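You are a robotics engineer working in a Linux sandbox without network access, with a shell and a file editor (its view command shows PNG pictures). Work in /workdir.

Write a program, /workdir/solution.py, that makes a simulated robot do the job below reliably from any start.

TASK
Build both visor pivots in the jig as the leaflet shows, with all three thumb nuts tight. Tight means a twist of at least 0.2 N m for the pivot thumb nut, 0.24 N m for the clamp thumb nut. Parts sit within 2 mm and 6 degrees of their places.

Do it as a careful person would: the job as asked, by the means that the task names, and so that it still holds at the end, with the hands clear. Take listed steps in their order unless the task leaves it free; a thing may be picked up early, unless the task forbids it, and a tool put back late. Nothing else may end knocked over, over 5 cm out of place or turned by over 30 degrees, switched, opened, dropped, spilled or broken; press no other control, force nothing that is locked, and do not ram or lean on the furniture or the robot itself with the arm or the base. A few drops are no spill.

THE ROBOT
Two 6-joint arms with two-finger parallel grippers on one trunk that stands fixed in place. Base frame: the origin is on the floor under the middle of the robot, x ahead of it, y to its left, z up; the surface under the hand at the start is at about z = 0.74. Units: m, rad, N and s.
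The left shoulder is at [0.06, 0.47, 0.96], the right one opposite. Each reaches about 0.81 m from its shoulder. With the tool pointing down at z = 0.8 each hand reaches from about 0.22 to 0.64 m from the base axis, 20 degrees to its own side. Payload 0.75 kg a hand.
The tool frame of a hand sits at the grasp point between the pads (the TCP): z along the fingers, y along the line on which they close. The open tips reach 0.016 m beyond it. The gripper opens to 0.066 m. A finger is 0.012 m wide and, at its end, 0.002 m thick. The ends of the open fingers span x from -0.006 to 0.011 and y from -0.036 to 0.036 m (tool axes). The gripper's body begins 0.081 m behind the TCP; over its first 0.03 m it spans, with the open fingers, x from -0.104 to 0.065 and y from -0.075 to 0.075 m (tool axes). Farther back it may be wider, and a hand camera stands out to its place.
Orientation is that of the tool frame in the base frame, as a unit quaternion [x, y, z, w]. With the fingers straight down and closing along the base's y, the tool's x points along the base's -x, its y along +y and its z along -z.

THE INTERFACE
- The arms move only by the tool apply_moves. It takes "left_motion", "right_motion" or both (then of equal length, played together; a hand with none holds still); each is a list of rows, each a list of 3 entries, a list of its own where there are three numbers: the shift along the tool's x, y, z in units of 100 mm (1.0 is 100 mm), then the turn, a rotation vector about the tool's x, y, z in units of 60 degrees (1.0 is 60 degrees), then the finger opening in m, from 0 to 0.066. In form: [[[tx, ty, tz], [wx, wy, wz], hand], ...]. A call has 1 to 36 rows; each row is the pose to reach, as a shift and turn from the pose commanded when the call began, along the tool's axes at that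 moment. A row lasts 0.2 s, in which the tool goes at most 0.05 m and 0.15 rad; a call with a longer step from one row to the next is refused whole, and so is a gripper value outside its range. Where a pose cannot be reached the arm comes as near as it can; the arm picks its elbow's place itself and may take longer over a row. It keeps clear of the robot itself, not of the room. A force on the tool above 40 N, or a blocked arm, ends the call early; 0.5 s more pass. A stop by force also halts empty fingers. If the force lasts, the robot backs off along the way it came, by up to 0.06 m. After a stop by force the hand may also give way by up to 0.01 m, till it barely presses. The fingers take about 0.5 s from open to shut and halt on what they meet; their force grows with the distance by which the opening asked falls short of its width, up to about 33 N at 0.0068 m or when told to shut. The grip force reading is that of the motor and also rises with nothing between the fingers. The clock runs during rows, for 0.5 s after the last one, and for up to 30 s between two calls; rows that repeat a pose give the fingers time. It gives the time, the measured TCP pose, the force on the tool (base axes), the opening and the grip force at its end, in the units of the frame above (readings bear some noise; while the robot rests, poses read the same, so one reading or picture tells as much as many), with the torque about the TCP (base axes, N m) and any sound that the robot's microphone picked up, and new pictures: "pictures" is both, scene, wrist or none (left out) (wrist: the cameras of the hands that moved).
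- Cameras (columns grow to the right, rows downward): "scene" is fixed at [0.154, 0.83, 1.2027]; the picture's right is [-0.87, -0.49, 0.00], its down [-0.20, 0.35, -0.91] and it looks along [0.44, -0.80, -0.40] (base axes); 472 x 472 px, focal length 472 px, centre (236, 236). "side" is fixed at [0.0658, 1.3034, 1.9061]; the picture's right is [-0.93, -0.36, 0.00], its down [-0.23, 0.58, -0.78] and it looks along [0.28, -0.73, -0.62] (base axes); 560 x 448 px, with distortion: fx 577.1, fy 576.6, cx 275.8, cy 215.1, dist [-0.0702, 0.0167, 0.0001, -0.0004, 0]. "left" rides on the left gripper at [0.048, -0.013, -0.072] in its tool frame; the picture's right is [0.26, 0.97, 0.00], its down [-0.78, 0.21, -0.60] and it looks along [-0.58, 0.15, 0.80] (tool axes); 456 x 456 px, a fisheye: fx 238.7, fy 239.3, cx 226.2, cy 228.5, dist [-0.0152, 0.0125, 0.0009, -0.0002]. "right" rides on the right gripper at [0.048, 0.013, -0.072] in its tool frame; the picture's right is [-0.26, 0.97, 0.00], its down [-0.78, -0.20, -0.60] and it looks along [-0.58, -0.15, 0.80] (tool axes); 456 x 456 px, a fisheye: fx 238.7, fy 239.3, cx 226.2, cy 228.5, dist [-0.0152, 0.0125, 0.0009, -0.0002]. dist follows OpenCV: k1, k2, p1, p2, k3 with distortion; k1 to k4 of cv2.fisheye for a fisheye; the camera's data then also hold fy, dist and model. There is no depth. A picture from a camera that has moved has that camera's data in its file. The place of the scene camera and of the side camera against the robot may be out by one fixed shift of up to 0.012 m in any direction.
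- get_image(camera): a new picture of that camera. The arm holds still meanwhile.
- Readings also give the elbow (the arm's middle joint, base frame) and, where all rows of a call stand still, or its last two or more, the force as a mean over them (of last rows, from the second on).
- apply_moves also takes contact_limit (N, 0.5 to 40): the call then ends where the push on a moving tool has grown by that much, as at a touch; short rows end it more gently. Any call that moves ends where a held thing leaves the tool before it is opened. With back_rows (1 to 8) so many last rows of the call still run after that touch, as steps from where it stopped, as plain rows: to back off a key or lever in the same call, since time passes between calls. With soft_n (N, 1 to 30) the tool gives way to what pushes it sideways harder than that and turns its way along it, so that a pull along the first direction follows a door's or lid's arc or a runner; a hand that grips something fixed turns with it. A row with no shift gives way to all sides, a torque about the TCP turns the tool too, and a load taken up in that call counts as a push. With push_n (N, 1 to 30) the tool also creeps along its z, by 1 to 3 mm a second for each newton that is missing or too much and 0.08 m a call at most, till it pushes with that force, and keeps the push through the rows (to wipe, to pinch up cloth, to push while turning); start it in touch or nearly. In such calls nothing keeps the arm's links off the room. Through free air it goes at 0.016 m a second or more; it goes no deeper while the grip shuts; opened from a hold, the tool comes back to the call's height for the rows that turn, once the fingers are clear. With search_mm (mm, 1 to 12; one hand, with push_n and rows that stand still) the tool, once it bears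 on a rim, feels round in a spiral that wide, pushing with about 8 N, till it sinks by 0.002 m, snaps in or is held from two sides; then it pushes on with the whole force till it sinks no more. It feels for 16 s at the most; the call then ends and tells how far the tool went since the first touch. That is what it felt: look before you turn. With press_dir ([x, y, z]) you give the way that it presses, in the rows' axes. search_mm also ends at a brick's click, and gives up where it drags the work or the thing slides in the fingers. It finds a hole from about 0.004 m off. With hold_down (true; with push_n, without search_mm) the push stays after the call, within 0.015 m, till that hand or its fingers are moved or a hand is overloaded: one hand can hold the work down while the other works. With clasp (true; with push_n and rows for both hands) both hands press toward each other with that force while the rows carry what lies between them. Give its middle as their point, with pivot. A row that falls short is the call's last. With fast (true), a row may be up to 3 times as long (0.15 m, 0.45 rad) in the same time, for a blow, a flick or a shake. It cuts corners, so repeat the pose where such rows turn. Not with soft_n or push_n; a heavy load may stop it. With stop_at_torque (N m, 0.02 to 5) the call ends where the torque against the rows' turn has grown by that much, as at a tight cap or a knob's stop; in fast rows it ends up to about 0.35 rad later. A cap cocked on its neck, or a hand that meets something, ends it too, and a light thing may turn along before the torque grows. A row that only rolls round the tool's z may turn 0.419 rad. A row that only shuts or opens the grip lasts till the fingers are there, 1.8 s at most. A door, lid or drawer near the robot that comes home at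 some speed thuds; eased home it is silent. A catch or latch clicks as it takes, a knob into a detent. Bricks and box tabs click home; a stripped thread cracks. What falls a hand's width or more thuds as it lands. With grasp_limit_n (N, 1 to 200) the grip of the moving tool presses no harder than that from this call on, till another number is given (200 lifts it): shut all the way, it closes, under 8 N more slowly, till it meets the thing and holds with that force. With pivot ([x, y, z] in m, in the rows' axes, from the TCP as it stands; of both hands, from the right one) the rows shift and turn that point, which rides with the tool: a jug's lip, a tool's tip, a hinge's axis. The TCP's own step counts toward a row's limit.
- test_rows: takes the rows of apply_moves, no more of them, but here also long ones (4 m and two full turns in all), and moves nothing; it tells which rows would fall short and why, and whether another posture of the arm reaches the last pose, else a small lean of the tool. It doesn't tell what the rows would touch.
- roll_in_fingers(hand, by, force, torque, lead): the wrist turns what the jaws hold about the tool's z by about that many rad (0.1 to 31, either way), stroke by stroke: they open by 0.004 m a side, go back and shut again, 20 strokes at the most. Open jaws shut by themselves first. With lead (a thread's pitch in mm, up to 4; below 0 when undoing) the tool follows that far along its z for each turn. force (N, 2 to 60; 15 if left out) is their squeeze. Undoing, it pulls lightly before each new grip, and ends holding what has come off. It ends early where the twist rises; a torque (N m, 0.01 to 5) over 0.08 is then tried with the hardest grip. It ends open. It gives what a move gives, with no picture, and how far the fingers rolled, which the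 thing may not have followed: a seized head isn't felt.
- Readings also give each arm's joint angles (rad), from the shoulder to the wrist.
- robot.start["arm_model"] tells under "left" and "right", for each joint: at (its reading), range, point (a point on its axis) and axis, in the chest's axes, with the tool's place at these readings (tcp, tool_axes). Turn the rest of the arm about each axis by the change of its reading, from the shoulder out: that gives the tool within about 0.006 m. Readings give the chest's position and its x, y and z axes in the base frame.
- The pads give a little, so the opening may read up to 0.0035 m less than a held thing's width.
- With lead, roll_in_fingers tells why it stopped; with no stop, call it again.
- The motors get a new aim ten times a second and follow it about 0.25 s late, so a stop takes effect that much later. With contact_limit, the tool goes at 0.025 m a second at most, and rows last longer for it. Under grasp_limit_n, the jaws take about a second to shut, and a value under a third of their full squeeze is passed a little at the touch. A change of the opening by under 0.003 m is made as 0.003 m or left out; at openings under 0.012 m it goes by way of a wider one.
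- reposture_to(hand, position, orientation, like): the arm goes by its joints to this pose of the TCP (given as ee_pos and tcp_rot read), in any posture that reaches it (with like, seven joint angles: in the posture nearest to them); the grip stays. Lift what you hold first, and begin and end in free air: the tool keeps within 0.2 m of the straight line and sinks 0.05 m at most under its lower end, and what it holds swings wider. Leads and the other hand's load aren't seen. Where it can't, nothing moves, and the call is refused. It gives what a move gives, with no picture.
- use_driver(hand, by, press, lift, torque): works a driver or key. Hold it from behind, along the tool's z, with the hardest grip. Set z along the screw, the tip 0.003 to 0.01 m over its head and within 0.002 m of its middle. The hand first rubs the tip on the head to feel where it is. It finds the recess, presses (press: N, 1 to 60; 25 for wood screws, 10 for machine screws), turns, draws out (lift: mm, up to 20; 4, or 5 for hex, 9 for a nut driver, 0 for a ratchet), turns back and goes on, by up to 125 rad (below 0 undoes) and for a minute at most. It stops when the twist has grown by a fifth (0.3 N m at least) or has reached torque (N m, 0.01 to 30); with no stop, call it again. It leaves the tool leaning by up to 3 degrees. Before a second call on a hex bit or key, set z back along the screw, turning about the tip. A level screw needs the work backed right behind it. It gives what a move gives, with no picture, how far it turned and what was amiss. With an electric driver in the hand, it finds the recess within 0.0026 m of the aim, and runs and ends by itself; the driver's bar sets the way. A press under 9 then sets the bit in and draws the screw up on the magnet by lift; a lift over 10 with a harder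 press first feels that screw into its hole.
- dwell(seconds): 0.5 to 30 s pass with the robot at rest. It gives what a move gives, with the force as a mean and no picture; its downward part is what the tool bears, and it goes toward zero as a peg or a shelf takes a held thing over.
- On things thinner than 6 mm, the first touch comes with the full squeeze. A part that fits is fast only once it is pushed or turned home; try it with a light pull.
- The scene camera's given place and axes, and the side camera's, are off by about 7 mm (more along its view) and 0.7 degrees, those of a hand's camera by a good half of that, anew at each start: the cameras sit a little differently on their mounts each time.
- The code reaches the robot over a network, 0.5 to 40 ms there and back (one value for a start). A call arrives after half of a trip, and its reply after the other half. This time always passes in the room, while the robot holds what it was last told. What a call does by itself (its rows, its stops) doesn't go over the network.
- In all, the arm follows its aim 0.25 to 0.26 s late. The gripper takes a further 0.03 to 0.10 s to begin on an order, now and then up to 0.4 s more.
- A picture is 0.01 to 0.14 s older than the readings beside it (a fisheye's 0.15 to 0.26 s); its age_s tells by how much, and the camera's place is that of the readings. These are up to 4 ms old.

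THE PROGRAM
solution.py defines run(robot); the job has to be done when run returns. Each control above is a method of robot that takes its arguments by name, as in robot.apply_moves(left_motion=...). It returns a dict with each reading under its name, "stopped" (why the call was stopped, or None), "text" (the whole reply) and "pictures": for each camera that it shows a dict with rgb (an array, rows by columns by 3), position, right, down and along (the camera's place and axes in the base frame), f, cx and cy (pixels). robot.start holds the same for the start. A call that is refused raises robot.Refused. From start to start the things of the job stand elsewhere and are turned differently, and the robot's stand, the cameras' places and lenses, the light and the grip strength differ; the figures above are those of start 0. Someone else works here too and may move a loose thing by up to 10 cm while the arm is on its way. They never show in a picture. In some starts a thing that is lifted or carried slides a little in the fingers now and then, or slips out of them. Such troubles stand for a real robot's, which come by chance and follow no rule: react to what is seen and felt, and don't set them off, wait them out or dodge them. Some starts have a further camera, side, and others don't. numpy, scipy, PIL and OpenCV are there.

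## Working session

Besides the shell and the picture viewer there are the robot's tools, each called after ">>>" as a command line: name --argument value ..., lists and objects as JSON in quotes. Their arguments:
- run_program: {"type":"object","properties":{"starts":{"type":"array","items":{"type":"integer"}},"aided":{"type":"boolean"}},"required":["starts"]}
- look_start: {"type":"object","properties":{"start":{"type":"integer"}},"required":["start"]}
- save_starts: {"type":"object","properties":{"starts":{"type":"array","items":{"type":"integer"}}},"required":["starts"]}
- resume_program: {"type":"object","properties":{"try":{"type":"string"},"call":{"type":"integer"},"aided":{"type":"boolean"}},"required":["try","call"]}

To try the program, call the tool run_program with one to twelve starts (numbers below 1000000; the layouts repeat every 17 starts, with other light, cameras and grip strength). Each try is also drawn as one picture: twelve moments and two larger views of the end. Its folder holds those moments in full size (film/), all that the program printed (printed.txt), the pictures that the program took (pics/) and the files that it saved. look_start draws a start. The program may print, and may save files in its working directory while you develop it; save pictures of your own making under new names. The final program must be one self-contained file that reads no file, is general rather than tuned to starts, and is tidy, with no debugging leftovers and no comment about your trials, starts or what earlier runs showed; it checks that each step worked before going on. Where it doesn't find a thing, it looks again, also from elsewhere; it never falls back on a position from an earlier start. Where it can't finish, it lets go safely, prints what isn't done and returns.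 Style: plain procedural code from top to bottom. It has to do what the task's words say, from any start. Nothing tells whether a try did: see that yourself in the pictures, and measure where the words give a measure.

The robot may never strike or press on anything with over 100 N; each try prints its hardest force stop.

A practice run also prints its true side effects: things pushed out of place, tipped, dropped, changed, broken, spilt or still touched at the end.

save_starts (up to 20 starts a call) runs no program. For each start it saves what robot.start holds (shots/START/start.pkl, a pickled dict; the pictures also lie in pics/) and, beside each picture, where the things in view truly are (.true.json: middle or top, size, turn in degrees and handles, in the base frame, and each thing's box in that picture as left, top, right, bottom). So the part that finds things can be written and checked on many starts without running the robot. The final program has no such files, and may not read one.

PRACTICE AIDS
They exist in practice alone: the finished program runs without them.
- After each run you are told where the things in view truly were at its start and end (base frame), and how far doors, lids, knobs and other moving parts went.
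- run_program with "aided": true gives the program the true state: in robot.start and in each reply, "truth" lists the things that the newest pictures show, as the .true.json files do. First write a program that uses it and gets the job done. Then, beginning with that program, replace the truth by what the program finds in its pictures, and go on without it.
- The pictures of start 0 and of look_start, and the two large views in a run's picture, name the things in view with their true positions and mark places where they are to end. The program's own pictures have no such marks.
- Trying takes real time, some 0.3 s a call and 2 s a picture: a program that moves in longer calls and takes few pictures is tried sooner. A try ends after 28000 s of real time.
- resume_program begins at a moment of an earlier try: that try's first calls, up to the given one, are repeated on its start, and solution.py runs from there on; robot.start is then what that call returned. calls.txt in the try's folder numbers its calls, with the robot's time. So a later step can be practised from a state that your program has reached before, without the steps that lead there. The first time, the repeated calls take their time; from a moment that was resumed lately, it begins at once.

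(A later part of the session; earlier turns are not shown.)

View /workdir/w/a.png

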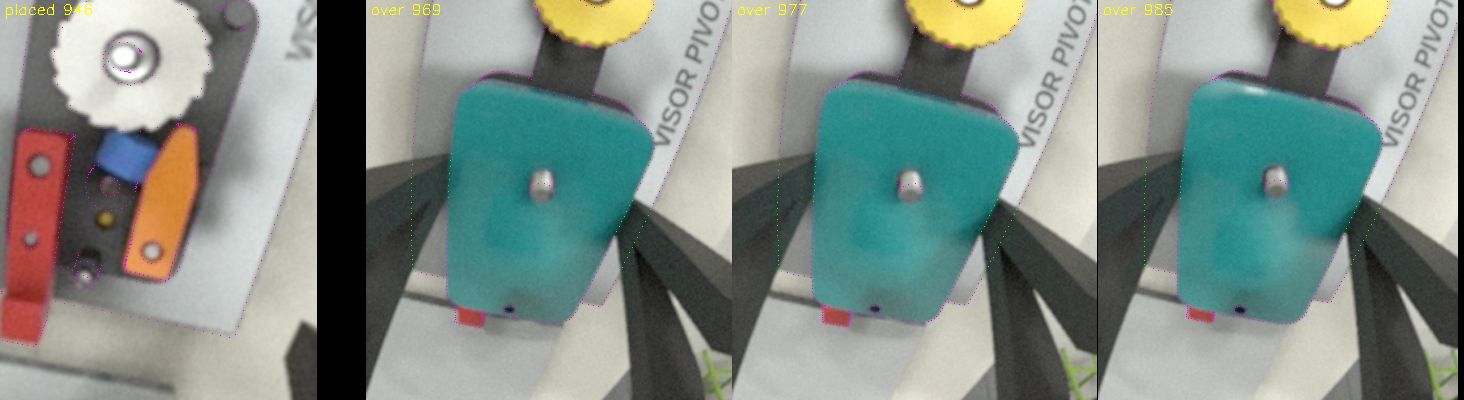

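```bash
cd /workdir; ls; wc -l src/*.py; ls runs 2>/dev/null | tail -5
```

```text
build.py
pics
runs
shots
solution.py
src
start0
w
    73 src/a_head.py
   348 src/b_arm.py
   340 src/c_cam.py
   229 src/d_find.py
    48 src/dev.py
   113 src/e_part.py
   311 src/f_grip.py
   691 src/g_work.py
  2153 total
031_start81
031_start85
031_start89
031_start90
031_start92
```

```bash
cd /workdir; cat src/g_work.py
```

```text
# ---------------------------------------------------------------- the jig and what goes on it

# For each part: its place on the back plate (plate and clamp nut: on the jig), the direction from which the pads
# close on it there (None: any), and the pins that it meets on its way down, each as the part's height over its
# place when it meets the pin, the place of the hole along the part, and how freely the arm may shake then.
PLACES = dict(plate=((54, 0, DECK), 0, [(6.0, 0, 1)]),
              clamp=((0, 0, 27), None, [(15.5, 0, 1)]),
              pawl=((47, 16, 8, -0.03), 0, [(8.0, 0, 1)]),
              buffer=((32, 2, 8), np.pi / 2, [(8.0, 0, 1)]),
              catch=((30, -16, 8), 0, [(8.0, 10, 1)]),
              wheel=((0, 0, 8), 0, [(29.0, 0, 1), (9.5, 0, 0.8)]),
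              cover=((0, 0, 18), 0, [(19.0, 0, 1), (6.0, 56, 0.5)]),
              nut=((0, 0, 26), None, [(11.0, 0, 1)]))
TWISTS = dict(clamp=0.24, nut=0.2)       # N m, at least
STEPS = [(kind, side) for kind, sides in zip(PLACES, [(0, 1), (0,)] + [(1, 0), (0, 1)] * 3) for side in sides]


def place_of(kind, side):
    """A part's pose on the jig."""
    under = np.eye(4) if kind in ('plate', 'clamp') else shift(*PLACES['plate'][0])
    return turn(z=side * np.pi) @ under @ flat(*PLACES[kind][0])


def fitting_point(kind, side):
    return apply(place_of(kind, side), [GRIPS[kind][0], 0, 0])


def fitters(kind, side):
    """The hands that reach a part's place from straight above."""
    point = apply(state['things']['jig'], fitting_point(kind, side))
    return [hand for hand in HANDS if norm((point - arms[hand]['shoulder'])[:2]) < REACH - 17]


def see_work(view, radius=14):
    """Fits the jig, with what is built on it, to a view; the pivot under the hand counts most.
    Tells whether it was there."""
    hold, jig = arms[view['hand']]['holds'], state['things']['jig']
    others = [(hold['kind'], view_tool(view) @ hold['pose'])] if hold else []
    under = (inv(jig) @ view_tool(view))[0, 3]
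    SHAPES['work'] = joined([('jig', np.eye(4), 0.3 if len(state['built']) > 1 else 1)] + [
        (kind, T, 0.3 if kind == 'clamp' else 1 if T[0, 3] * under > -1000 else 0.05) for kind, T in state['built']])
    jig, spread = flat(*jig[:2, 3], TABLE, yaw_of(jig)), [5, 5, 2, 0.01, 0.01, 0.05]
    starts = [jig @ turn(z=a) for a in np.arange(-(radius // 10), radius // 10 + 1) * 0.02]
    start = slide('work', starts, view, radius, others, blur=1 + radius / 20)[0][1]
    result = max((fit('work', start @ shift(*d), [view], spread, others, start, reaches=(3, 2))
                  for d in ((0, 0), (2.5, 0), (-2.5, 0), (0, 2), (0, -2))), key=lambda r: r['score'])
    result = fit('work', result['pose'], [view], spread, others, start, reaches=(2, 1.5, 1.5))
    note('   work', unstep(inv(state['things']['jig']) @ result['pose']) * [1, 1, 1, 1e3, 1e3, 1e3],  #D
         round(result['score'], 2), round(result['seen'], 2))  #D
    if result['score'] > 0.35:
        state['things']['jig'] = result['pose']
    return result['score'] > 0.35


def overview(hand, x, y, lean):
    arms[hand]['opening'] = OPEN
    return look_from(hand, within_reach(hand, shift(x, y, 915) @ turn(y=-lean) @ DOWN))


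def find_jig(views):
    """Finds the jig again in views from high up, wherever it has been pushed, and then from close by."""
    before = state['things']['jig']
    yaws = yaw_of(before) + np.radians(np.arange(-87, 88, 3))
    for jig in (best_place('jig', fixture_map(views), yaws, -0.7, before[:2, 3], 160), before):
        state['things']['jig'], middle = jig, apply(jig, [0, 0, DECK])
        hand = views[-1]['hand']
        view = look_from(hand, viewpoint(hand, middle, 110, 0, 0))
        keep('drawn', view)  #D
        note('jig at', show(jig))  #D
        if see_work(view, 30):
            return
    raise Trouble('the jig is not to be found')


# ---------------------------------------------------------------- bringing the jig within reach

# The jig's moves are planned on a grid of stands, each a place on the table (x + iy) and a yaw.
STAND_STEP = np.array([6.0, 6.0, 0.3])
STAND_GRID = (57, 81, 9)
OWN_STAND = (46, 40, 4)
PUSHED_AT, SWINGS_ABOUT = 105.0, -70.0       # along the jig


def as_complex(points):
    return points[..., 0] + 1j * points[..., 1]


def look_up(image, places):
    return image[tuple(cells_of(np.c_[places.real, places.imag]).T)]


def cost_of_stands(at, yaw, spare):
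    """How awkward the work would be with the jig standing so; endless where some place on it is out of reach."""
    points = at + np.exp(1j * yaw) * as_complex(np.array([[fitting_point(*job)] for job in STEPS]))
    left, right = (abs(points - as_complex(arms[hand]['shoulder'])) + spare for hand in HANDS)
    from_right = np.array([(side != (np.sin(yaw) < 0)) | (kind == 'clamp') for kind, side in STEPS])
    passed_over = (np.where(from_right, right, left) > REACH - 15).sum(0)
    inside = at.real - 130 * abs(np.cos(yaw)) - 50 * abs(np.sin(yaw)) - state['front'] - spare
    in_reach = (np.minimum(left, right).max(0) < REACH - 19) & (points.real.min(0) > TRUNK + 46 + spare)
    return np.where(in_reach & (inside > -10), 25 * passed_over + 4 * (4 - inside).clip(0), np.inf)


def tolls_of(at, yaw, own):
    """What it costs to pass through each stand: little over the bare table, much where loose parts lie."""
    plan, covered = floor_plan('jig'), np.zeros((2, len(at)))
    plan[:cells_of(np.array([state['front'] - 15, 0]))[0]] = 8
    for angle in np.unique(yaw):
        outline = apply(turn(z=angle), np.c_[box(-133, 133, -53, 53), np.zeros(4)])[:, 1::-1] / CELL + 60
        under = cv2.fillConvexPoly(np.zeros((121, 121), np.float32), np.round(outline).astype(np.int32), 1)
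        for row, height in zip(covered, (8, TAKEN)):
            row[yaw == angle] = look_up(cv2.filter2D(np.float32(plan == height), -1, under), at[yaw == angle])
    barred, parts = covered
    return np.where(barred < barred[own] + 0.5, 180 * (parts > 0.5) + 6 * (barred > 0.5), np.inf)


def moves_from(at, yaw, own):
    """Each pull and push: what it is from the jig's own stand, and for all stands where it leads and what it costs.
    An arm is strong enough for these only near the line to its shoulder."""
    def index(places, yaws):
        steps = np.c_[places.real - at[0].real, places.imag - at[0].imag, yaws - yaw[0]] / STAND_STEP
        return np.ravel_multi_index(tuple(steps.round().astype(int).T), STAND_GRID, 'clip').astype(np.int32)

    toll, crowded = tolls_of(at, yaw, own), cv2.dilate(floor_plan('jig'), np.ones((15, 15))) > 0
    for hand, way, slant in product(HANDS, (1, -1), (0, 0.24, -0.24)):
        line = as_complex(arms[hand]['shoulder']) - at
        along, cost = way * line / abs(line) * np.exp(1j * slant), 90.0
        for length in range(6, 181, 6):
            to, far = index(at + along * length, yaw), np.maximum(abs(line), abs(line - along * length))
            cost = cost + toll[to] + 3.5 - way + 5 * abs(slant) + np.where(far < REACH + 105, far > REACH + 40, np.inf)
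            if length == 18 or length > 18 and length % 12 == 0:
                d = along[own] * length
                yield (pull_jig, hand, np.array([d.real, d.imag, 0])), to, np.float32(cost)
    for hand, end, sense in product(HANDS, (1, -1), (1, -1)):
        pivot, lever = at + SWINGS_ABOUT * end * np.exp(1j * yaw), end * (PUSHED_AT - SWINGS_ABOUT - 65j * sense)
        cost = np.where(look_up(crowded, pivot + lever * np.exp(1j * yaw)), np.inf, 150)
        for angle in sense * STAND_STEP[2] * np.arange(4):
            heading = np.exp(1j * (yaw + angle))
            to = index(pivot - SWINGS_ABOUT * end * heading, yaw + angle)
            line = pivot + lever * heading - as_complex(arms[hand]['shoulder'])
            across, beyond = abs(np.cos(np.angle(line / heading))), (abs(line) - REACH + 14).clip(0)
            cost = cost + np.where((across < 0.8) & (beyond < 100), 15 * across + beyond / 5 + 4 * toll[to], np.inf)
            if angle:
                yield (push_jig, hand, end, angle), to, np.float32(cost)


def next_move():
    """The first move on the cheapest way to a good stand, as an action and its arguments; None if the jig has one."""
    jig, own = state['things']['jig'], np.ravel_multi_index(OWN_STAND, STAND_GRID)
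    steps = (np.indices(STAND_GRID).reshape(3, -1).T - OWN_STAND) * STAND_STEP
    at, yaw = as_complex(jig[:2, 3] + steps[:, :2]), yaw_of(jig) + steps[:, 2]
    moves, value = list(moves_from(at, yaw, own)), np.float32(cost_of_stands(at, yaw, 10 * steps.any(1)))
    stay = value[own]
    for _ in range(5):
        for _, to, cost in moves:
            value = np.minimum(value, cost + value[to])
    note('plan', value[own], stay, show(jig), 'front', state['front'])  #D
    if value[own] == np.inf:
        raise Trouble('there is no room to bring the jig within reach')
    return min(moves, key=lambda m: m[2][own] + value[m[1][own]])[0] if value[own] < stay else None


def swung(end, angle):
    """The jig's pose when a push from the side at one end (1 or -1) has swung it by this angle."""
    return state['things']['jig'] @ shift(SWINGS_ABOUT * end) @ turn(z=angle) @ shift(-SWINGS_ABOUT * end)


def push_path(hand, end, angle):
    """The poses with which shut fingers come up to the jig's side, swing it and leave it."""
    toward = np.sign(end * angle)
    for way, face in ((1, 11), (-1, 5)):
        touch = flat(PUSHED_AT * end, -toward * (50 + face), 6 + TIP, -way * toward * np.pi / 2) @ DOWN
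        stages = [(0, 12)] + [(k, 0) for k in np.linspace(0, 1.05, 7)] + [(1.05, 14)]
        path = [within_reach(hand, swung(end, angle * k) @ touch @ shift(-way * back), REACH - 14) for k, back in stages]
        if all(reachable(hand, T, REACH) for T in path):
            return path
    raise Trouble('the %s hand cannot swing the jig' % hand)


def look_at_jig(hand, goal):
    view = look_from(hand, goal)
    keep('stud', view)  #D
    if not see_work(view, 25):
        raise Trouble('the jig is not where it was')


def push_jig(hand, end, angle):
    """Swings the jig by pushing one end of it aside."""
    use(hand)
    arms[hand]['opening'] = OPEN
    look_at_jig(hand, raised(hand, push_path(hand, end, angle)[0], TABLE + 80))
    set_fingers(hand, 0, grasp_limit_n=200)
    path = push_path(hand, end, angle)
    note('push', hand, end, angle, show(path[0] @ DOWN), show(path[-2] @ DOWN))  #D
    if not settle_at(hand, path[0], 2.5):
        return
    move(hand, path[1], pace=8)
    move(hand, *path[2:-1], pace=6, force=13 * unit((path[1] - path[0])[:3, 3]) + [0, 0, 3])
    note('   pushed', pose_gap(path[-2], tool(hand))[:3], np.array(state['reply'][hand + '_ft_force']))  #D
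    move(hand, shift(*(path[-1] - path[-2])[:2, 3], 4) @ tool(hand))
    draw_back(hand)
    state['things']['jig'] = swung(end, angle)


def pull_jig(hand, d):
    """Takes the jig by its middle stud, or the nut on it, with one pad behind it, and slides it by d."""
    use(hand)
    stud = apply(state['things']['jig'], [0, 0, 32])
    out = unit((stud - arms[hand]['shoulder']) * [1, 1, 0])
    line = d * np.sign(d @ out)
    for lean in np.arange(0, 1.0, 0.04):
        G = turn(z=np.arctan2(line[1], line[0])) @ turn(y=-lean) @ turn(z=np.pi / 2) @ DOWN @ shift(-4, 0, 5 - TIP)
        if all(reachable(hand, shift(*stud + d * k) @ G, REACH - 12) for k in (0, 1)):
            break
    arms[hand]['opening'] = opening = 28 + 20 * (len(state['built']) > 2)
    look_at_jig(hand, shift(*stud) @ G @ shift(z=-45))
    stud = apply(state['things']['jig'], [0, 0, 30 + 5 * lean + (5 + 8 * lean) * bool(state['built'])])
    note('pull', hand, stud, d, lean)  #D
    if not settle_at(hand, shift(*stud) @ G, 2.5):
        return
    set_fingers(hand, 0, grasp_limit_n=200)
    start = tool(hand)
    for _ in range(5):
        if gap_of(hand) < 3 or move(hand, shift(*d) @ start, pace=4, rest=1, force=15 * unit(d) + [0, 0, 9]):
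            break
    bear(hand, [tool(hand)], None)
    note('   pulled', (tool(hand) - start)[:3, 3], gap_of(hand))  #D
    state['things']['jig'] = shift(*(tool(hand) - start)[:2, 3]) @ state['things']['jig']
    let_go(hand, opening)


def place_jig():
    """Pulls and swings the jig till the hands reach all places on it from straight above."""
    for _ in range(10):
        best = next_move()
        if best is None:
            return
        action, hand, *arguments = best
        action(hand, *arguments)
        x, y = state['things']['jig'][:2, 3]
        find_jig([overview(hand, x - 30 - 40 * k, y + 50 * k, 0) for k in (-1, 1)])
    if not all(fitters(*job) for job in STEPS):
        raise Trouble('the jig does not come within reach')


# ---------------------------------------------------------------- fitting parts

def plan_fitting(part, side):
    """A grip with which a hand can both take a part and fit it: (hand, grip, opening, pose on the jig), or None."""
    kind, things, found = part['kind'], standing(part), []
    closing = PLACES[kind][1]
    for hand in fitters(kind, side) if part['flat'] else ():
        for spin in spins(kind):
            G = grip_on(kind, spin)
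            opening, gap = free_opening(part['pose'] @ G, GRIPS[kind][2], things)
            if gap < 2 or not reachable(hand, part['pose'] @ G):
                continue
            ways = spins(kind)[::3] if closing is None else [closing, closing + np.pi]
            for way in ways if SHAPES[kind].get('round') else [spin]:
                end = state['things']['jig'] @ place_of(kind, side) @ grip_on(kind, way)
                if reachable(hand, end, REACH - 6):
                    cost = sum(abs(posture(hand, T)[5]) for T in (part['pose'] @ G, end)) - gap * 4
                    found.append((cost, hand, G, opening, way))
    return min(found, key=lambda c: c[0])[1:] if found else None


def aim(hand, kind, side, way, offset):
    """The tool's pose that holds the part at this offset from its place."""
    held = arms[hand]['holds']['pose']
    goal = state['things']['jig'] @ place_of(kind, side) @ offset
    if SHAPES[kind].get('round'):
        goal = goal @ turn(z=way - yaw_of(inv(held) @ DOWN))
    return goal @ inv(held)


def error_of(hand, kind, side):
    """The held part's pose to its place."""
    return inv(state['things']['jig'] @ place_of(kind, side)) @ tool(hand) @ arms[hand]['holds']['pose']


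def see_both(hand):
    """Finds the held part and the work in a picture."""
    view, hold = take_view(hand), arms[hand]['holds']
    found = in_hand(hand, view, 2), see_work(view)
    keep('over', view, kind=hold['kind'], held=hold['pose'], jig=state['things']['jig'], built=list(state['built']))  #D
    if not all(found):
        raise Trouble('the %s is not where it should be' % ('jig' if found[0] else hold['kind']))
    if tilt_of(DOWN @ hold['pose']) > 0.25:
        raise Trouble('the %s has tipped in the fingers' % hold['kind'])


def caught(hand):
    """Nudges the held part sideways and back. Tells whether a stud has kept it from following."""
< truncated lines 295-365 >
...']) * [1, 1, 1, 1e3, 1e3, 1e3], round(result['score'], 2))  #D
    return inv(place) @ result['pose'] if result['score'] > (0.55 if kind in ('pawl', 'buffer') else 0.44) else None


def sits(kind, seen):
    """Whether a part, as seen on its pin, is all the way down. A picture tells the height of a small one less well."""
    return seen is not None and seen[2, 3] < (2.5 if SHAPES[kind]['size'] > 25 else 5)


def tighten(hand, twist):
    """Turns a nut on with the hardest grip till the wrist's give shows this twist. Gives the most that it showed."""
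    arm, most = arms[hand], 0.0
    renew_command(hand)
    set_fingers(hand, 0, grasp_limit_n=200)
    gap = gap_of(hand)
    for k in range(16):
        angle = arm['sense'] * command_of(hand)[5] + 0.05
        if roll(hand, angle)['stopped'] or gap_of(hand) < gap - 1.5:
            break
        felt = WRIST_STIFFNESS * (angle - arm['sense'] * read_joints(hand)[5])
        note('     twist', round(angle, 2), round(felt, 2), state['reply'][hand + '_torque'][2], round(gap_of(hand), 1))  #D
        most = max(most, felt)
        if most >= twist or k > 3 and most < 0.15:
            break
    return most


def over_stud(hand, kind, side, height):
    """The tool's pose, turned as it is now, with its axis on a stud and the pads at a nut of this height."""
    point = apply(state['things']['jig'] @ place_of(kind, side), [0, 0, height + GRIPS[kind][1] + TIP])
    return flat(*point, yaw_of(tool(hand) @ DOWN)) @ DOWN


def reach_round(hand, kind, side, height, angle):
    """Opens the hand, rolls it to an angle and brings it round a nut again. Gives the nut's height as then seen."""
    arms[hand]['opening'], arms[hand]['landings'] = GRIPS[kind][2] + 18, 2
    play(hand, [command_of(hand), lifted(hand, command_of(hand), 4)])
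    roll(hand, angle)
    poise(hand, over_stud(hand, kind, side, height) @ shift(-3.5), 0, tolerance=1.3)
    view = take_view(hand)
    seen = on_its_pin(kind, side, view, height) if see_work(view) else None
    report(kind, side)  #D
    return max(0, height - 0.8 if seen is None else seen[2, 3])


def screw_down(hand, kind, side, height):
    """Runs a nut down its stud with a light grip, stroke by stroke, and then tightens it.
    The wrist's friction is part of the twist that it shows, so that has to pass the twist that is asked."""
    heights, twists, snug = [], [], False
    for _ in range(24):
        height = reach_round(hand, kind, side, height, -2.7)
        heights.append(height)
        note('    stroke', round(height, 1), snug)  #D
        if snug:
            twists.append(tighten(hand, TWISTS[kind] + 0.18))
            snug = twists[-1] > 0.15
        else:
            set_fingers(hand, 0, rest=0, grasp_limit_n=16)
            if gap_of(hand) < GRIPS[kind][2] - 8:
                raise Trouble('the %s is not on its stud' % kind)
            stalled = len(heights) < 2 or 2.5 < height > heights[-2] - 0.3
            bear(hand, [over_stud(hand, kind, side, height - 1)], 0 if stalled else None)
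            stopped = roll(hand, 2.7, stop_at_torque=0.1 if height < 2.5 else 0.2)['stopped']
            snug = stopped and height < 2.5 or max(heights[-2:]) < 1
        bear(hand, [tool(hand)], None)
        if twists and max(twists) >= TWISTS[kind] + max(0.08, 0.21 - 0.03 * sum(twist > 0.15 for twist in twists)):
            return
    raise Trouble('the %s does not come tight' % kind)


def knurl_turn(before, after):
    """The angle by which the 24 teeth of the clamp nut have turned between two views from one place."""
    angles = np.radians(np.arange(360))
    rim = [np.c_[r * np.cos(angles), r * np.sin(angles), np.full(360, 16)] for r in (14.4, 15, 15.6, 16.2)]
    pixels = project(before, apply(inv(camera(before)) @ state['things']['jig'] @ place_of('clamp', 0), rim))
    first, second = (np.fft.fft(sample(prepare(view)['sharp'], pixels), axis=1)[:, 20:29] for view in (before, after))
    return np.angle((first * second.conj()).sum()) / 24


def clamp_holds(hand):
    """Rests the open fingers on the jig, either side of the clamp nut, and watches whether the nut turns back."""
    rests = [state['things']['jig'] @ flat(0, 0, DECK + TIP, yaw + aside) @ DOWN @ shift(-4)
             for aside in (0, 0.4, -0.4) for yaw in (0, np.pi)]
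    rest = next((T for T in rests if reachable(hand, T, REACH - 4)), None)
    if rest is None:
        raise Trouble('the %s hand does not reach the middle of the jig' % hand)
    let_go(hand, 50)
    move(hand, rest @ shift(z=-45))
    if not settle_at(hand, rest @ shift(z=-5), 2.5):
        raise Trouble('the %s hand does not get down beside the clamp nut' % hand)
    press_down(hand, 7, 3)
    call('dwell', seconds=2)
    before = take_view(hand)
    call('dwell', seconds=8)
    after = take_view(hand)
    see_work(after)
    keep('watch', before, jig=state['things']['jig'], built=list(state['built']))  #D
    keep('watch', after, jig=state['things']['jig'], built=list(state['built']))  #D
    note('   WATCH %.2f' % np.degrees(knurl_turn(before, after)), 'Fz', push_of(hand), pose_gap(rest, tool(hand))[:3])  #D
    report('clamp', 0)  #D
    draw_back(hand, 24)
    return abs(knurl_turn(before, after)) < 0.006


def unscrew_clamp(hand):
    """Runs the clamp nut up its stud till it lies loose on top of the thread. Gives its height then."""
    height = 0.0
    for stroke in range(8):
        height = min(7.5, reach_round(hand, 'clamp', 0, height, 2.7) + 1.1)
        set_fingers(hand, 0, rest=0, grasp_limit_n=16 if stroke else 200)
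        bear(hand, [over_stud(hand, 'clamp', 0, height)], None)
        roll(hand, -2.7)
        note('    unscrewed', round(height, 1), round(gap_of(hand), 1))  #D
    return height


def secure_clamp(hand):
    """A clamp nut that feels tight may yet work loose. It is then undone and run on afresh."""
    for _ in range(5):
        if clamp_holds(hand):
            return
        screw_down(hand, 'clamp', 0, unscrew_clamp(hand))


def check_clamp():
    """Tries the clamp nut once more between the finished pivots, since the work on the jig may have eased it."""
    hand, G, _ = hover_over('clamp', 0, (0.4, np.pi + 0.4))
    set_fingers(hand, 50, rest=0)
    if not settle_at(hand, state['things']['jig'] @ place_of('clamp', 0) @ G, 2.5):
        raise Trouble('the %s hand does not get to the clamp nut' % hand)
    angle = arms[hand]['sense'] * read_joints(hand)[5]
    for _ in range(8):
        twist = tighten(hand, TWISTS['clamp'] + 0.18)
        bear(hand, [tool(hand)], None)
        report('clamp', 0)  #D
        if twist > TWISTS['clamp'] + 0.15:
            return let_go(hand, 44)
        reach_round(hand, 'clamp', 0, 0, angle)
    raise Trouble('the clamp nut does not come tight')


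def finish(hand, kind, side, height):
    """Lets go of a fitted part, or first screws it down, and looks whether it sits in its place."""
    if kind in TWISTS:
        screw_down(hand, kind, side, height)
    if kind == 'clamp':
        secure_clamp(hand)
    let_go(hand, GRIPS[kind][2] + 9)
    arms[hand]['opening'] = OPEN
    view = look_from(hand, raised(hand, shift(*tool(hand)[:2, 0] * -10) @ tool(hand), tool(hand)[2, 3] + 5))
    state['built'].append((kind, place_of(kind, side)))
    seen = on_its_pin(kind, side, view) if see_work(view) else None
    report(kind, side)  #D
    if seen is None or kind not in TWISTS and not sits(kind, seen):
        state['built'].pop()
        raise Trouble('the %s does not sit in its place' % kind)
    state['mistaken'] = []


def hover_over(kind, side, ways=()):
    """Finds the work from above a part's place. Gives the hand, its grip on a part there, and the view."""
    def effort(hand, G):
        wound_up = arms[hand]['sense'] * posture(hand, place @ G)[5] > 2
        return norm(pose_gap(place @ G, tool(hand)) * [1, 1, 1, 40, 40, 40]) + 1000 * wound_up * (kind in TWISTS)

    place = state['things']['jig'] @ place_of(kind, side)
    grips = [(hand, grip_on(kind, spin)) for hand in HANDS for spin in ways or spins(kind)]
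    grips = [(hand, G) for hand, G in grips if reachable(hand, place @ G, REACH - 6)]
    if not grips:
        raise Trouble('no hand reaches the place of the %s' % kind)
    hand, G = min(grips, key=lambda grip: effort(*grip))
    use(hand)
    arms[hand]['opening'] = OPEN
    view = look_from(hand, place @ G @ shift(z=-38))
    if not see_work(view):
        raise Trouble('the jig is not where it was')
    return hand, G, view


def square_pawl(side):
    """A pawl is free to swing on its pin. Looks at it, and squares it between the pads where it has swung."""
    for limit in (0.015, 0.04, 0.09, 0.09):
        hand, G, view = hover_over('pawl', side)
        seen = on_its_pin('pawl', side, view)
        report('pawl', side)  #D
        if seen is not None and -0.055 < yaw_of(seen) < limit:
            return
        set_fingers(hand, 22, rest=0)
        if settle_at(hand, state['things']['jig'] @ place_of('pawl', side) @ G):
            set_fingers(hand, 0, grasp_limit_n=200)
            bear(hand, [tool(hand)], None)
            let_go(hand, 22)
    raise Trouble('the pawl does not lie square on its pin')


def found_in_place(kind, side):
    """After a mishap: looks whether the part sits on its pin all the same. Gives the hand and its height, or None."""
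    hand, _, view = hover_over(kind, side)
    seen = on_its_pin(kind, side, view, 4 * (kind in TWISTS))
    if seen is None or not (seen[2, 3] < 9.5 if kind in TWISTS else sits(kind, seen)):
        return None
    state['loose'] = [part for part in state['loose'] if part['kind'] != kind or not is_over('jig', middle_of(part))]
    return hand, seen[2, 3]


# ---------------------------------------------------------------- the job

def survey():
    """Views of the whole table, half of them by each hand; each time from other places."""
    views, aside = [], (0, 50, -40, 25)[state['surveys'] % 4]
    state['surveys'] += 1
    for hand, edge, inward in (('left', 560, -1), ('right', -460, 1)):
        use(hand)
        for x, lean, ys in ((300, 0, (0, 200, 400)), (425, 0, (480, 300, 100)), (545, 0.35, (0, 200, 400))):
            views += [overview(hand, x + abs(aside) / 3, edge + inward * (y + aside), lean) for y in ys]
    for view in views:  #D
        keep('survey', view)  #D
    return views


def jig_views(hand, jig):
    """Views of the jig with the hand turned and leant in many ways."""
    use(hand)
    centre, views = apply(jig, [0, 0, DECK]), []
    out = centre - arms[hand]['shoulder']
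    for spin, lean, tip, distance in ((0, 0, 0, 130), (-1.2, 0.5, 0.3, 100), (-2.4, 0.3, -0.3, 140),
                                      (0, 0.7, 0, 80), (1.2, 0.5, -0.35, 100), (2.4, 0.3, 0.3, 140)):
        for more in np.arange(0, 1, 0.05):
            T = shift(*centre) @ turn(z=np.arctan2(out[1], out[0])) @ turn(y=-lean - more) @ turn(x=tip) \
                @ turn(z=spin) @ DOWN @ shift(-10, 0, -distance)
            if reachable(hand, T, REACH - 4):
                views.append(look_from(hand, T))
                break
    for view in views:  #D
        keep('jig', view)  #D
    return views


def take_stock():
    """Finds the jig, the boards and all loose parts; the first time also the errors of the arms."""
    views = survey()
    if 'things' in state:
        find_jig(views)
        for hand, board in find_boards(fixture_map(views)).items():
            note('board', hand, show(board), show(state['things'][hand]))  #D
            if norm((board - state['things'][hand])[:2, 3]) > 10:
                state['things'][hand] = board
    else:
        for hand in HANDS:
            find_mount(hand, [view for view in views if view['hand'] == hand])
        things = find_fixtures(fixture_map(views))
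        all_views = views + jig_views('right', things['jig']) + jig_views('left', things['jig'])
        calibrate(all_views, things, (36, 10))
        things.update(find_boards(fixture_map(views)))
        calibrate(all_views, things, (10, 0))
        state['things'] = things
    state['loose'] = find_parts(views)


def fetch(kind, side):
    """Gets a part into a hand that can fit it, first moving it to a better spot if need be."""
    place, other = (apply(state['things']['jig'], fitting_point(kind, k)) for k in (side, 1 - side))
    parts = [part for part in state['loose'] if part['kind'] == kind]
    if not parts:
        raise Trouble('no %s is to be seen' % kind)
    part = min(parts, key=lambda p: (other - place)[1] * middle_of(p)[1] - 1e6 * is_over('jig', middle_of(p)))
    for _ in range(6):
        examine(part)
        plan = plan_fitting(part, side)
        if plan is None:
            lay_aside(part, fitters(kind, side))
        elif take(plan[0], part, *plan[1:3]):
            return plan[0], plan[3]
        if not any(other is part for other in state['loose']):
            part = state['loose'][-1]
    raise Trouble('the %s cannot be taken' % kind)


def do_step(kind, side, after_mishap):
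    if not state['built'] or not all(fitters(*job) for job in STEPS):
        place_jig()
    fitted = found_in_place(kind, side) if after_mishap else None
    if fitted is None:
        for part in [part for part in state['loose'] if part['kind'] == kind and is_over('jig', middle_of(part))]:
            examine(part)
            lay_aside(part, fitters(kind, side))
        if kind in ('buffer', 'wheel', 'cover'):
            square_pawl(side)
        hand, way = fetch(kind, side)
        fitted = hand, fit_part(hand, kind, side, way)
    finish(fitted[0], kind, side, fitted[1])


def run(robot):
    state.update(robot=robot, reply=robot.start, built=[], loose=[], mistaken=[], surveys=0)
    for hand in HANDS:
        set_up_arm(hand, robot.start)
    mishaps, unsure, checked = [], True, False
    while not checked and mishaps.count(len(state['built'])) < 4 and len(mishaps) < 14:
        try:
            if unsure:
                for hand in HANDS:
                    free_hand(hand)
                take_stock()
            unsure, done = False, len(state['built'])
            snap((STEPS + ['check'])[done])  #D
            if done < len(STEPS):
                do_step(*STEPS[done], done in mishaps)
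            else:
                check_clamp()
                checked = True
        except (Trouble, robot.Refused) as trouble:
            print('Mishap:', trouble)
            note('MISHAP', trouble)  #D
            mishaps.append(len(state['built']))
            unsure = True
    for hand in HANDS:
        for action in (free_hand, park):
            try:
                action(hand)
            except (Trouble, robot.Refused) as trouble:
                print('Mishap:', trouble)
    left_over = ['%s %d' % (kind, side + 1) for kind, side in STEPS[len(state['built']):]]
    if checked:
        print('Both pivots are built and all three nuts are tight.')
    else:
        print('Not done: ' + ', '.join(left_over + ['the last check of the clamp nut']))
```

```bash
cd /workdir; sed -n 290,368p src/g_work.py
```

```text
        raise Trouble('the %s has tipped in the fingers' % hold['kind'])


def caught(hand):
    """Nudges the held part sideways and back. Tells whether a stud has kept it from following."""
    bear(hand, [tool(hand)], None)
    q, before = command_of(hand), tool(hand)[:2, 3]
    aside = q + np.eye(6)[0] * 12 / norm(before - arms[hand]['shoulder'][:2])
    play(hand, [(q + aside) / 2, aside, aside])
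    moved = norm(tool(hand)[:2, 3] - before)
    note('     nudge', round(moved, 1), np.array(state['reply'][hand + '_ft_force']))  #D
    play(hand, [q, q])
    return moved < 6.5


def find_pin(hand, kind, side, way, level, hole, vigour):
    """Sets the held part down on a pin, each time where the hole is then most likely to meet it, till it sinks.
    A hole far along the part is met by swinging the part about the pin that it is on already."""
    def miss():
        return apply(error_of(hand, kind, side), [hole, 0, 0]) - [hole, 0, level]

    line, swings = np.arange(-3, 3.01, 0.2), hole > 30
    spots = np.stack(np.meshgrid(line * (not swings), line), -1)
    along_tool = spots @ (inv(state['things']['jig'] @ place_of(kind, side)) @ tool(hand))[:2, :2]
    chance = np.exp(-norm(along_tool / [1.2, 0.65]) ** 2) + 0.04 * np.exp(-norm(spots / 2.5) ** 2)
    arms[hand]['landings'], sunk = 1, -2.6 if kind == 'nut' else -3.3
    for _ in range(6 if swings else 13):
        x, y = spots.reshape(-1, 2)[cv2.GaussianBlur(chance, (0, 0), 2.5).argmax()]
        goal = aim(hand, kind, side, way, flat(0, 0, level, y / hole) if swings else shift(x, y, level))
        poise(hand, goal, 3, vigour, 1.5 if level > 25 else 0.6, apply(arms[hand]['holds']['pose'], [hole, 0, 0]))
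        sink(hand, max(2, miss()[2] + 4.3))
        note('     sunk', miss(), 'Fz', state['reply'][hand + '_ft_force'][2])  #D
        if miss()[2] > -3.3 and (miss()[2] < -1 or push_of(hand) < 4.7):
            sink(hand, 3)
        see_both(hand)
        if sunk <= miss()[2] < -1.5 and push_of(hand) < 5.5:
            sink(hand, 3)
            see_both(hand)
        note('   peck', level, np.array([x, y]), miss(), unstep(error_of(hand, kind, side))[3:] * 1e3,  #D
             'F', np.array(state['reply'][hand + '_ft_force']), arms[hand]['landing'] * 1e3)  #D
        chance *= 1 - 0.85 * np.exp(-(norm(spots - miss()[:2] * [not swings, 1]) / 0.8) ** 4)
        if miss()[2] < sunk and (kind not in TWISTS or caught(hand)):
            return
    raise Trouble('the %s does not go onto its pin' % kind)


def fit_part(hand, kind, side, way):
    """Carries the held part to its place and pushes it home, or as far as its thread. Gives its height then."""
    pins = PLACES[kind][2]
    travel(hand, aim(hand, kind, side, way, shift(z=pins[0][0] + 11)))
    renew_command(hand)
    see_both(hand)
    note('   hover', unstep(error_of(hand, kind, side)) * [1, 1, 1, 1e3, 1e3, 1e3])  #D
    for k, pin in enumerate(pins):
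        if k:
            press_down(hand, error_of(hand, kind, side)[2, 3] - pin[0] - 4, 0)
        find_pin(hand, kind, side, way, *pin)
    press_down(hand, error_of(hand, kind, side)[2, 3] - 5 * (kind in TWISTS), 3)
    note('   home', unstep(error_of(hand, kind, side)) * [1, 1, 1, 1e3, 1e3, 1e3],  #D
         'F', np.array(state['reply'][hand + '_ft_force']))  #D
    bear(hand, [tool(hand)], None)
    height, arms[hand]['holds'] = error_of(hand, kind, side)[2, 3], None
    return height


def on_its_pin(kind, side, view, height=0.0):
    """Fits a part that should sit this high over its place. Gives its pose to the place, or None."""
    jig = state['things']['jig']
    place, others = jig @ place_of(kind, side), [(other, jig @ T) for other, T in state['built']]
    spread = [0.4, 0.4, 3, 0.02, 0.02, 0.001 if SHAPES[kind].get('round') else 0.1]
    starts = [place @ flat(0, 0, height + z, yaw) for z in (0, 2.5, -2 if height else 6)
              for yaw in ((0, 0.1, -0.1, 0.2, 0.33) if kind == 'pawl' else (0,))]
    others = [other for other in others if norm(other[1][:3, 3] - place[:3, 3]) > 1]
    result = max((fit(kind, T, [view], spread, others) for T in starts), key=lambda r: r['score'])
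    keep('placed', view, kind=kind, pose=result['pose'], jig=jig, built=list(state['built']))  #D
    note('   placed', kind, unstep(inv(place) @ result['pose']) * [1, 1, 1, 1e3, 1e3, 1e3], round(result['score'], 2))  #D
    return inv(place) @ result['pose'] if result['score'] > (0.55 if kind in ('pawl', 'buffer') else 0.44) else None
```

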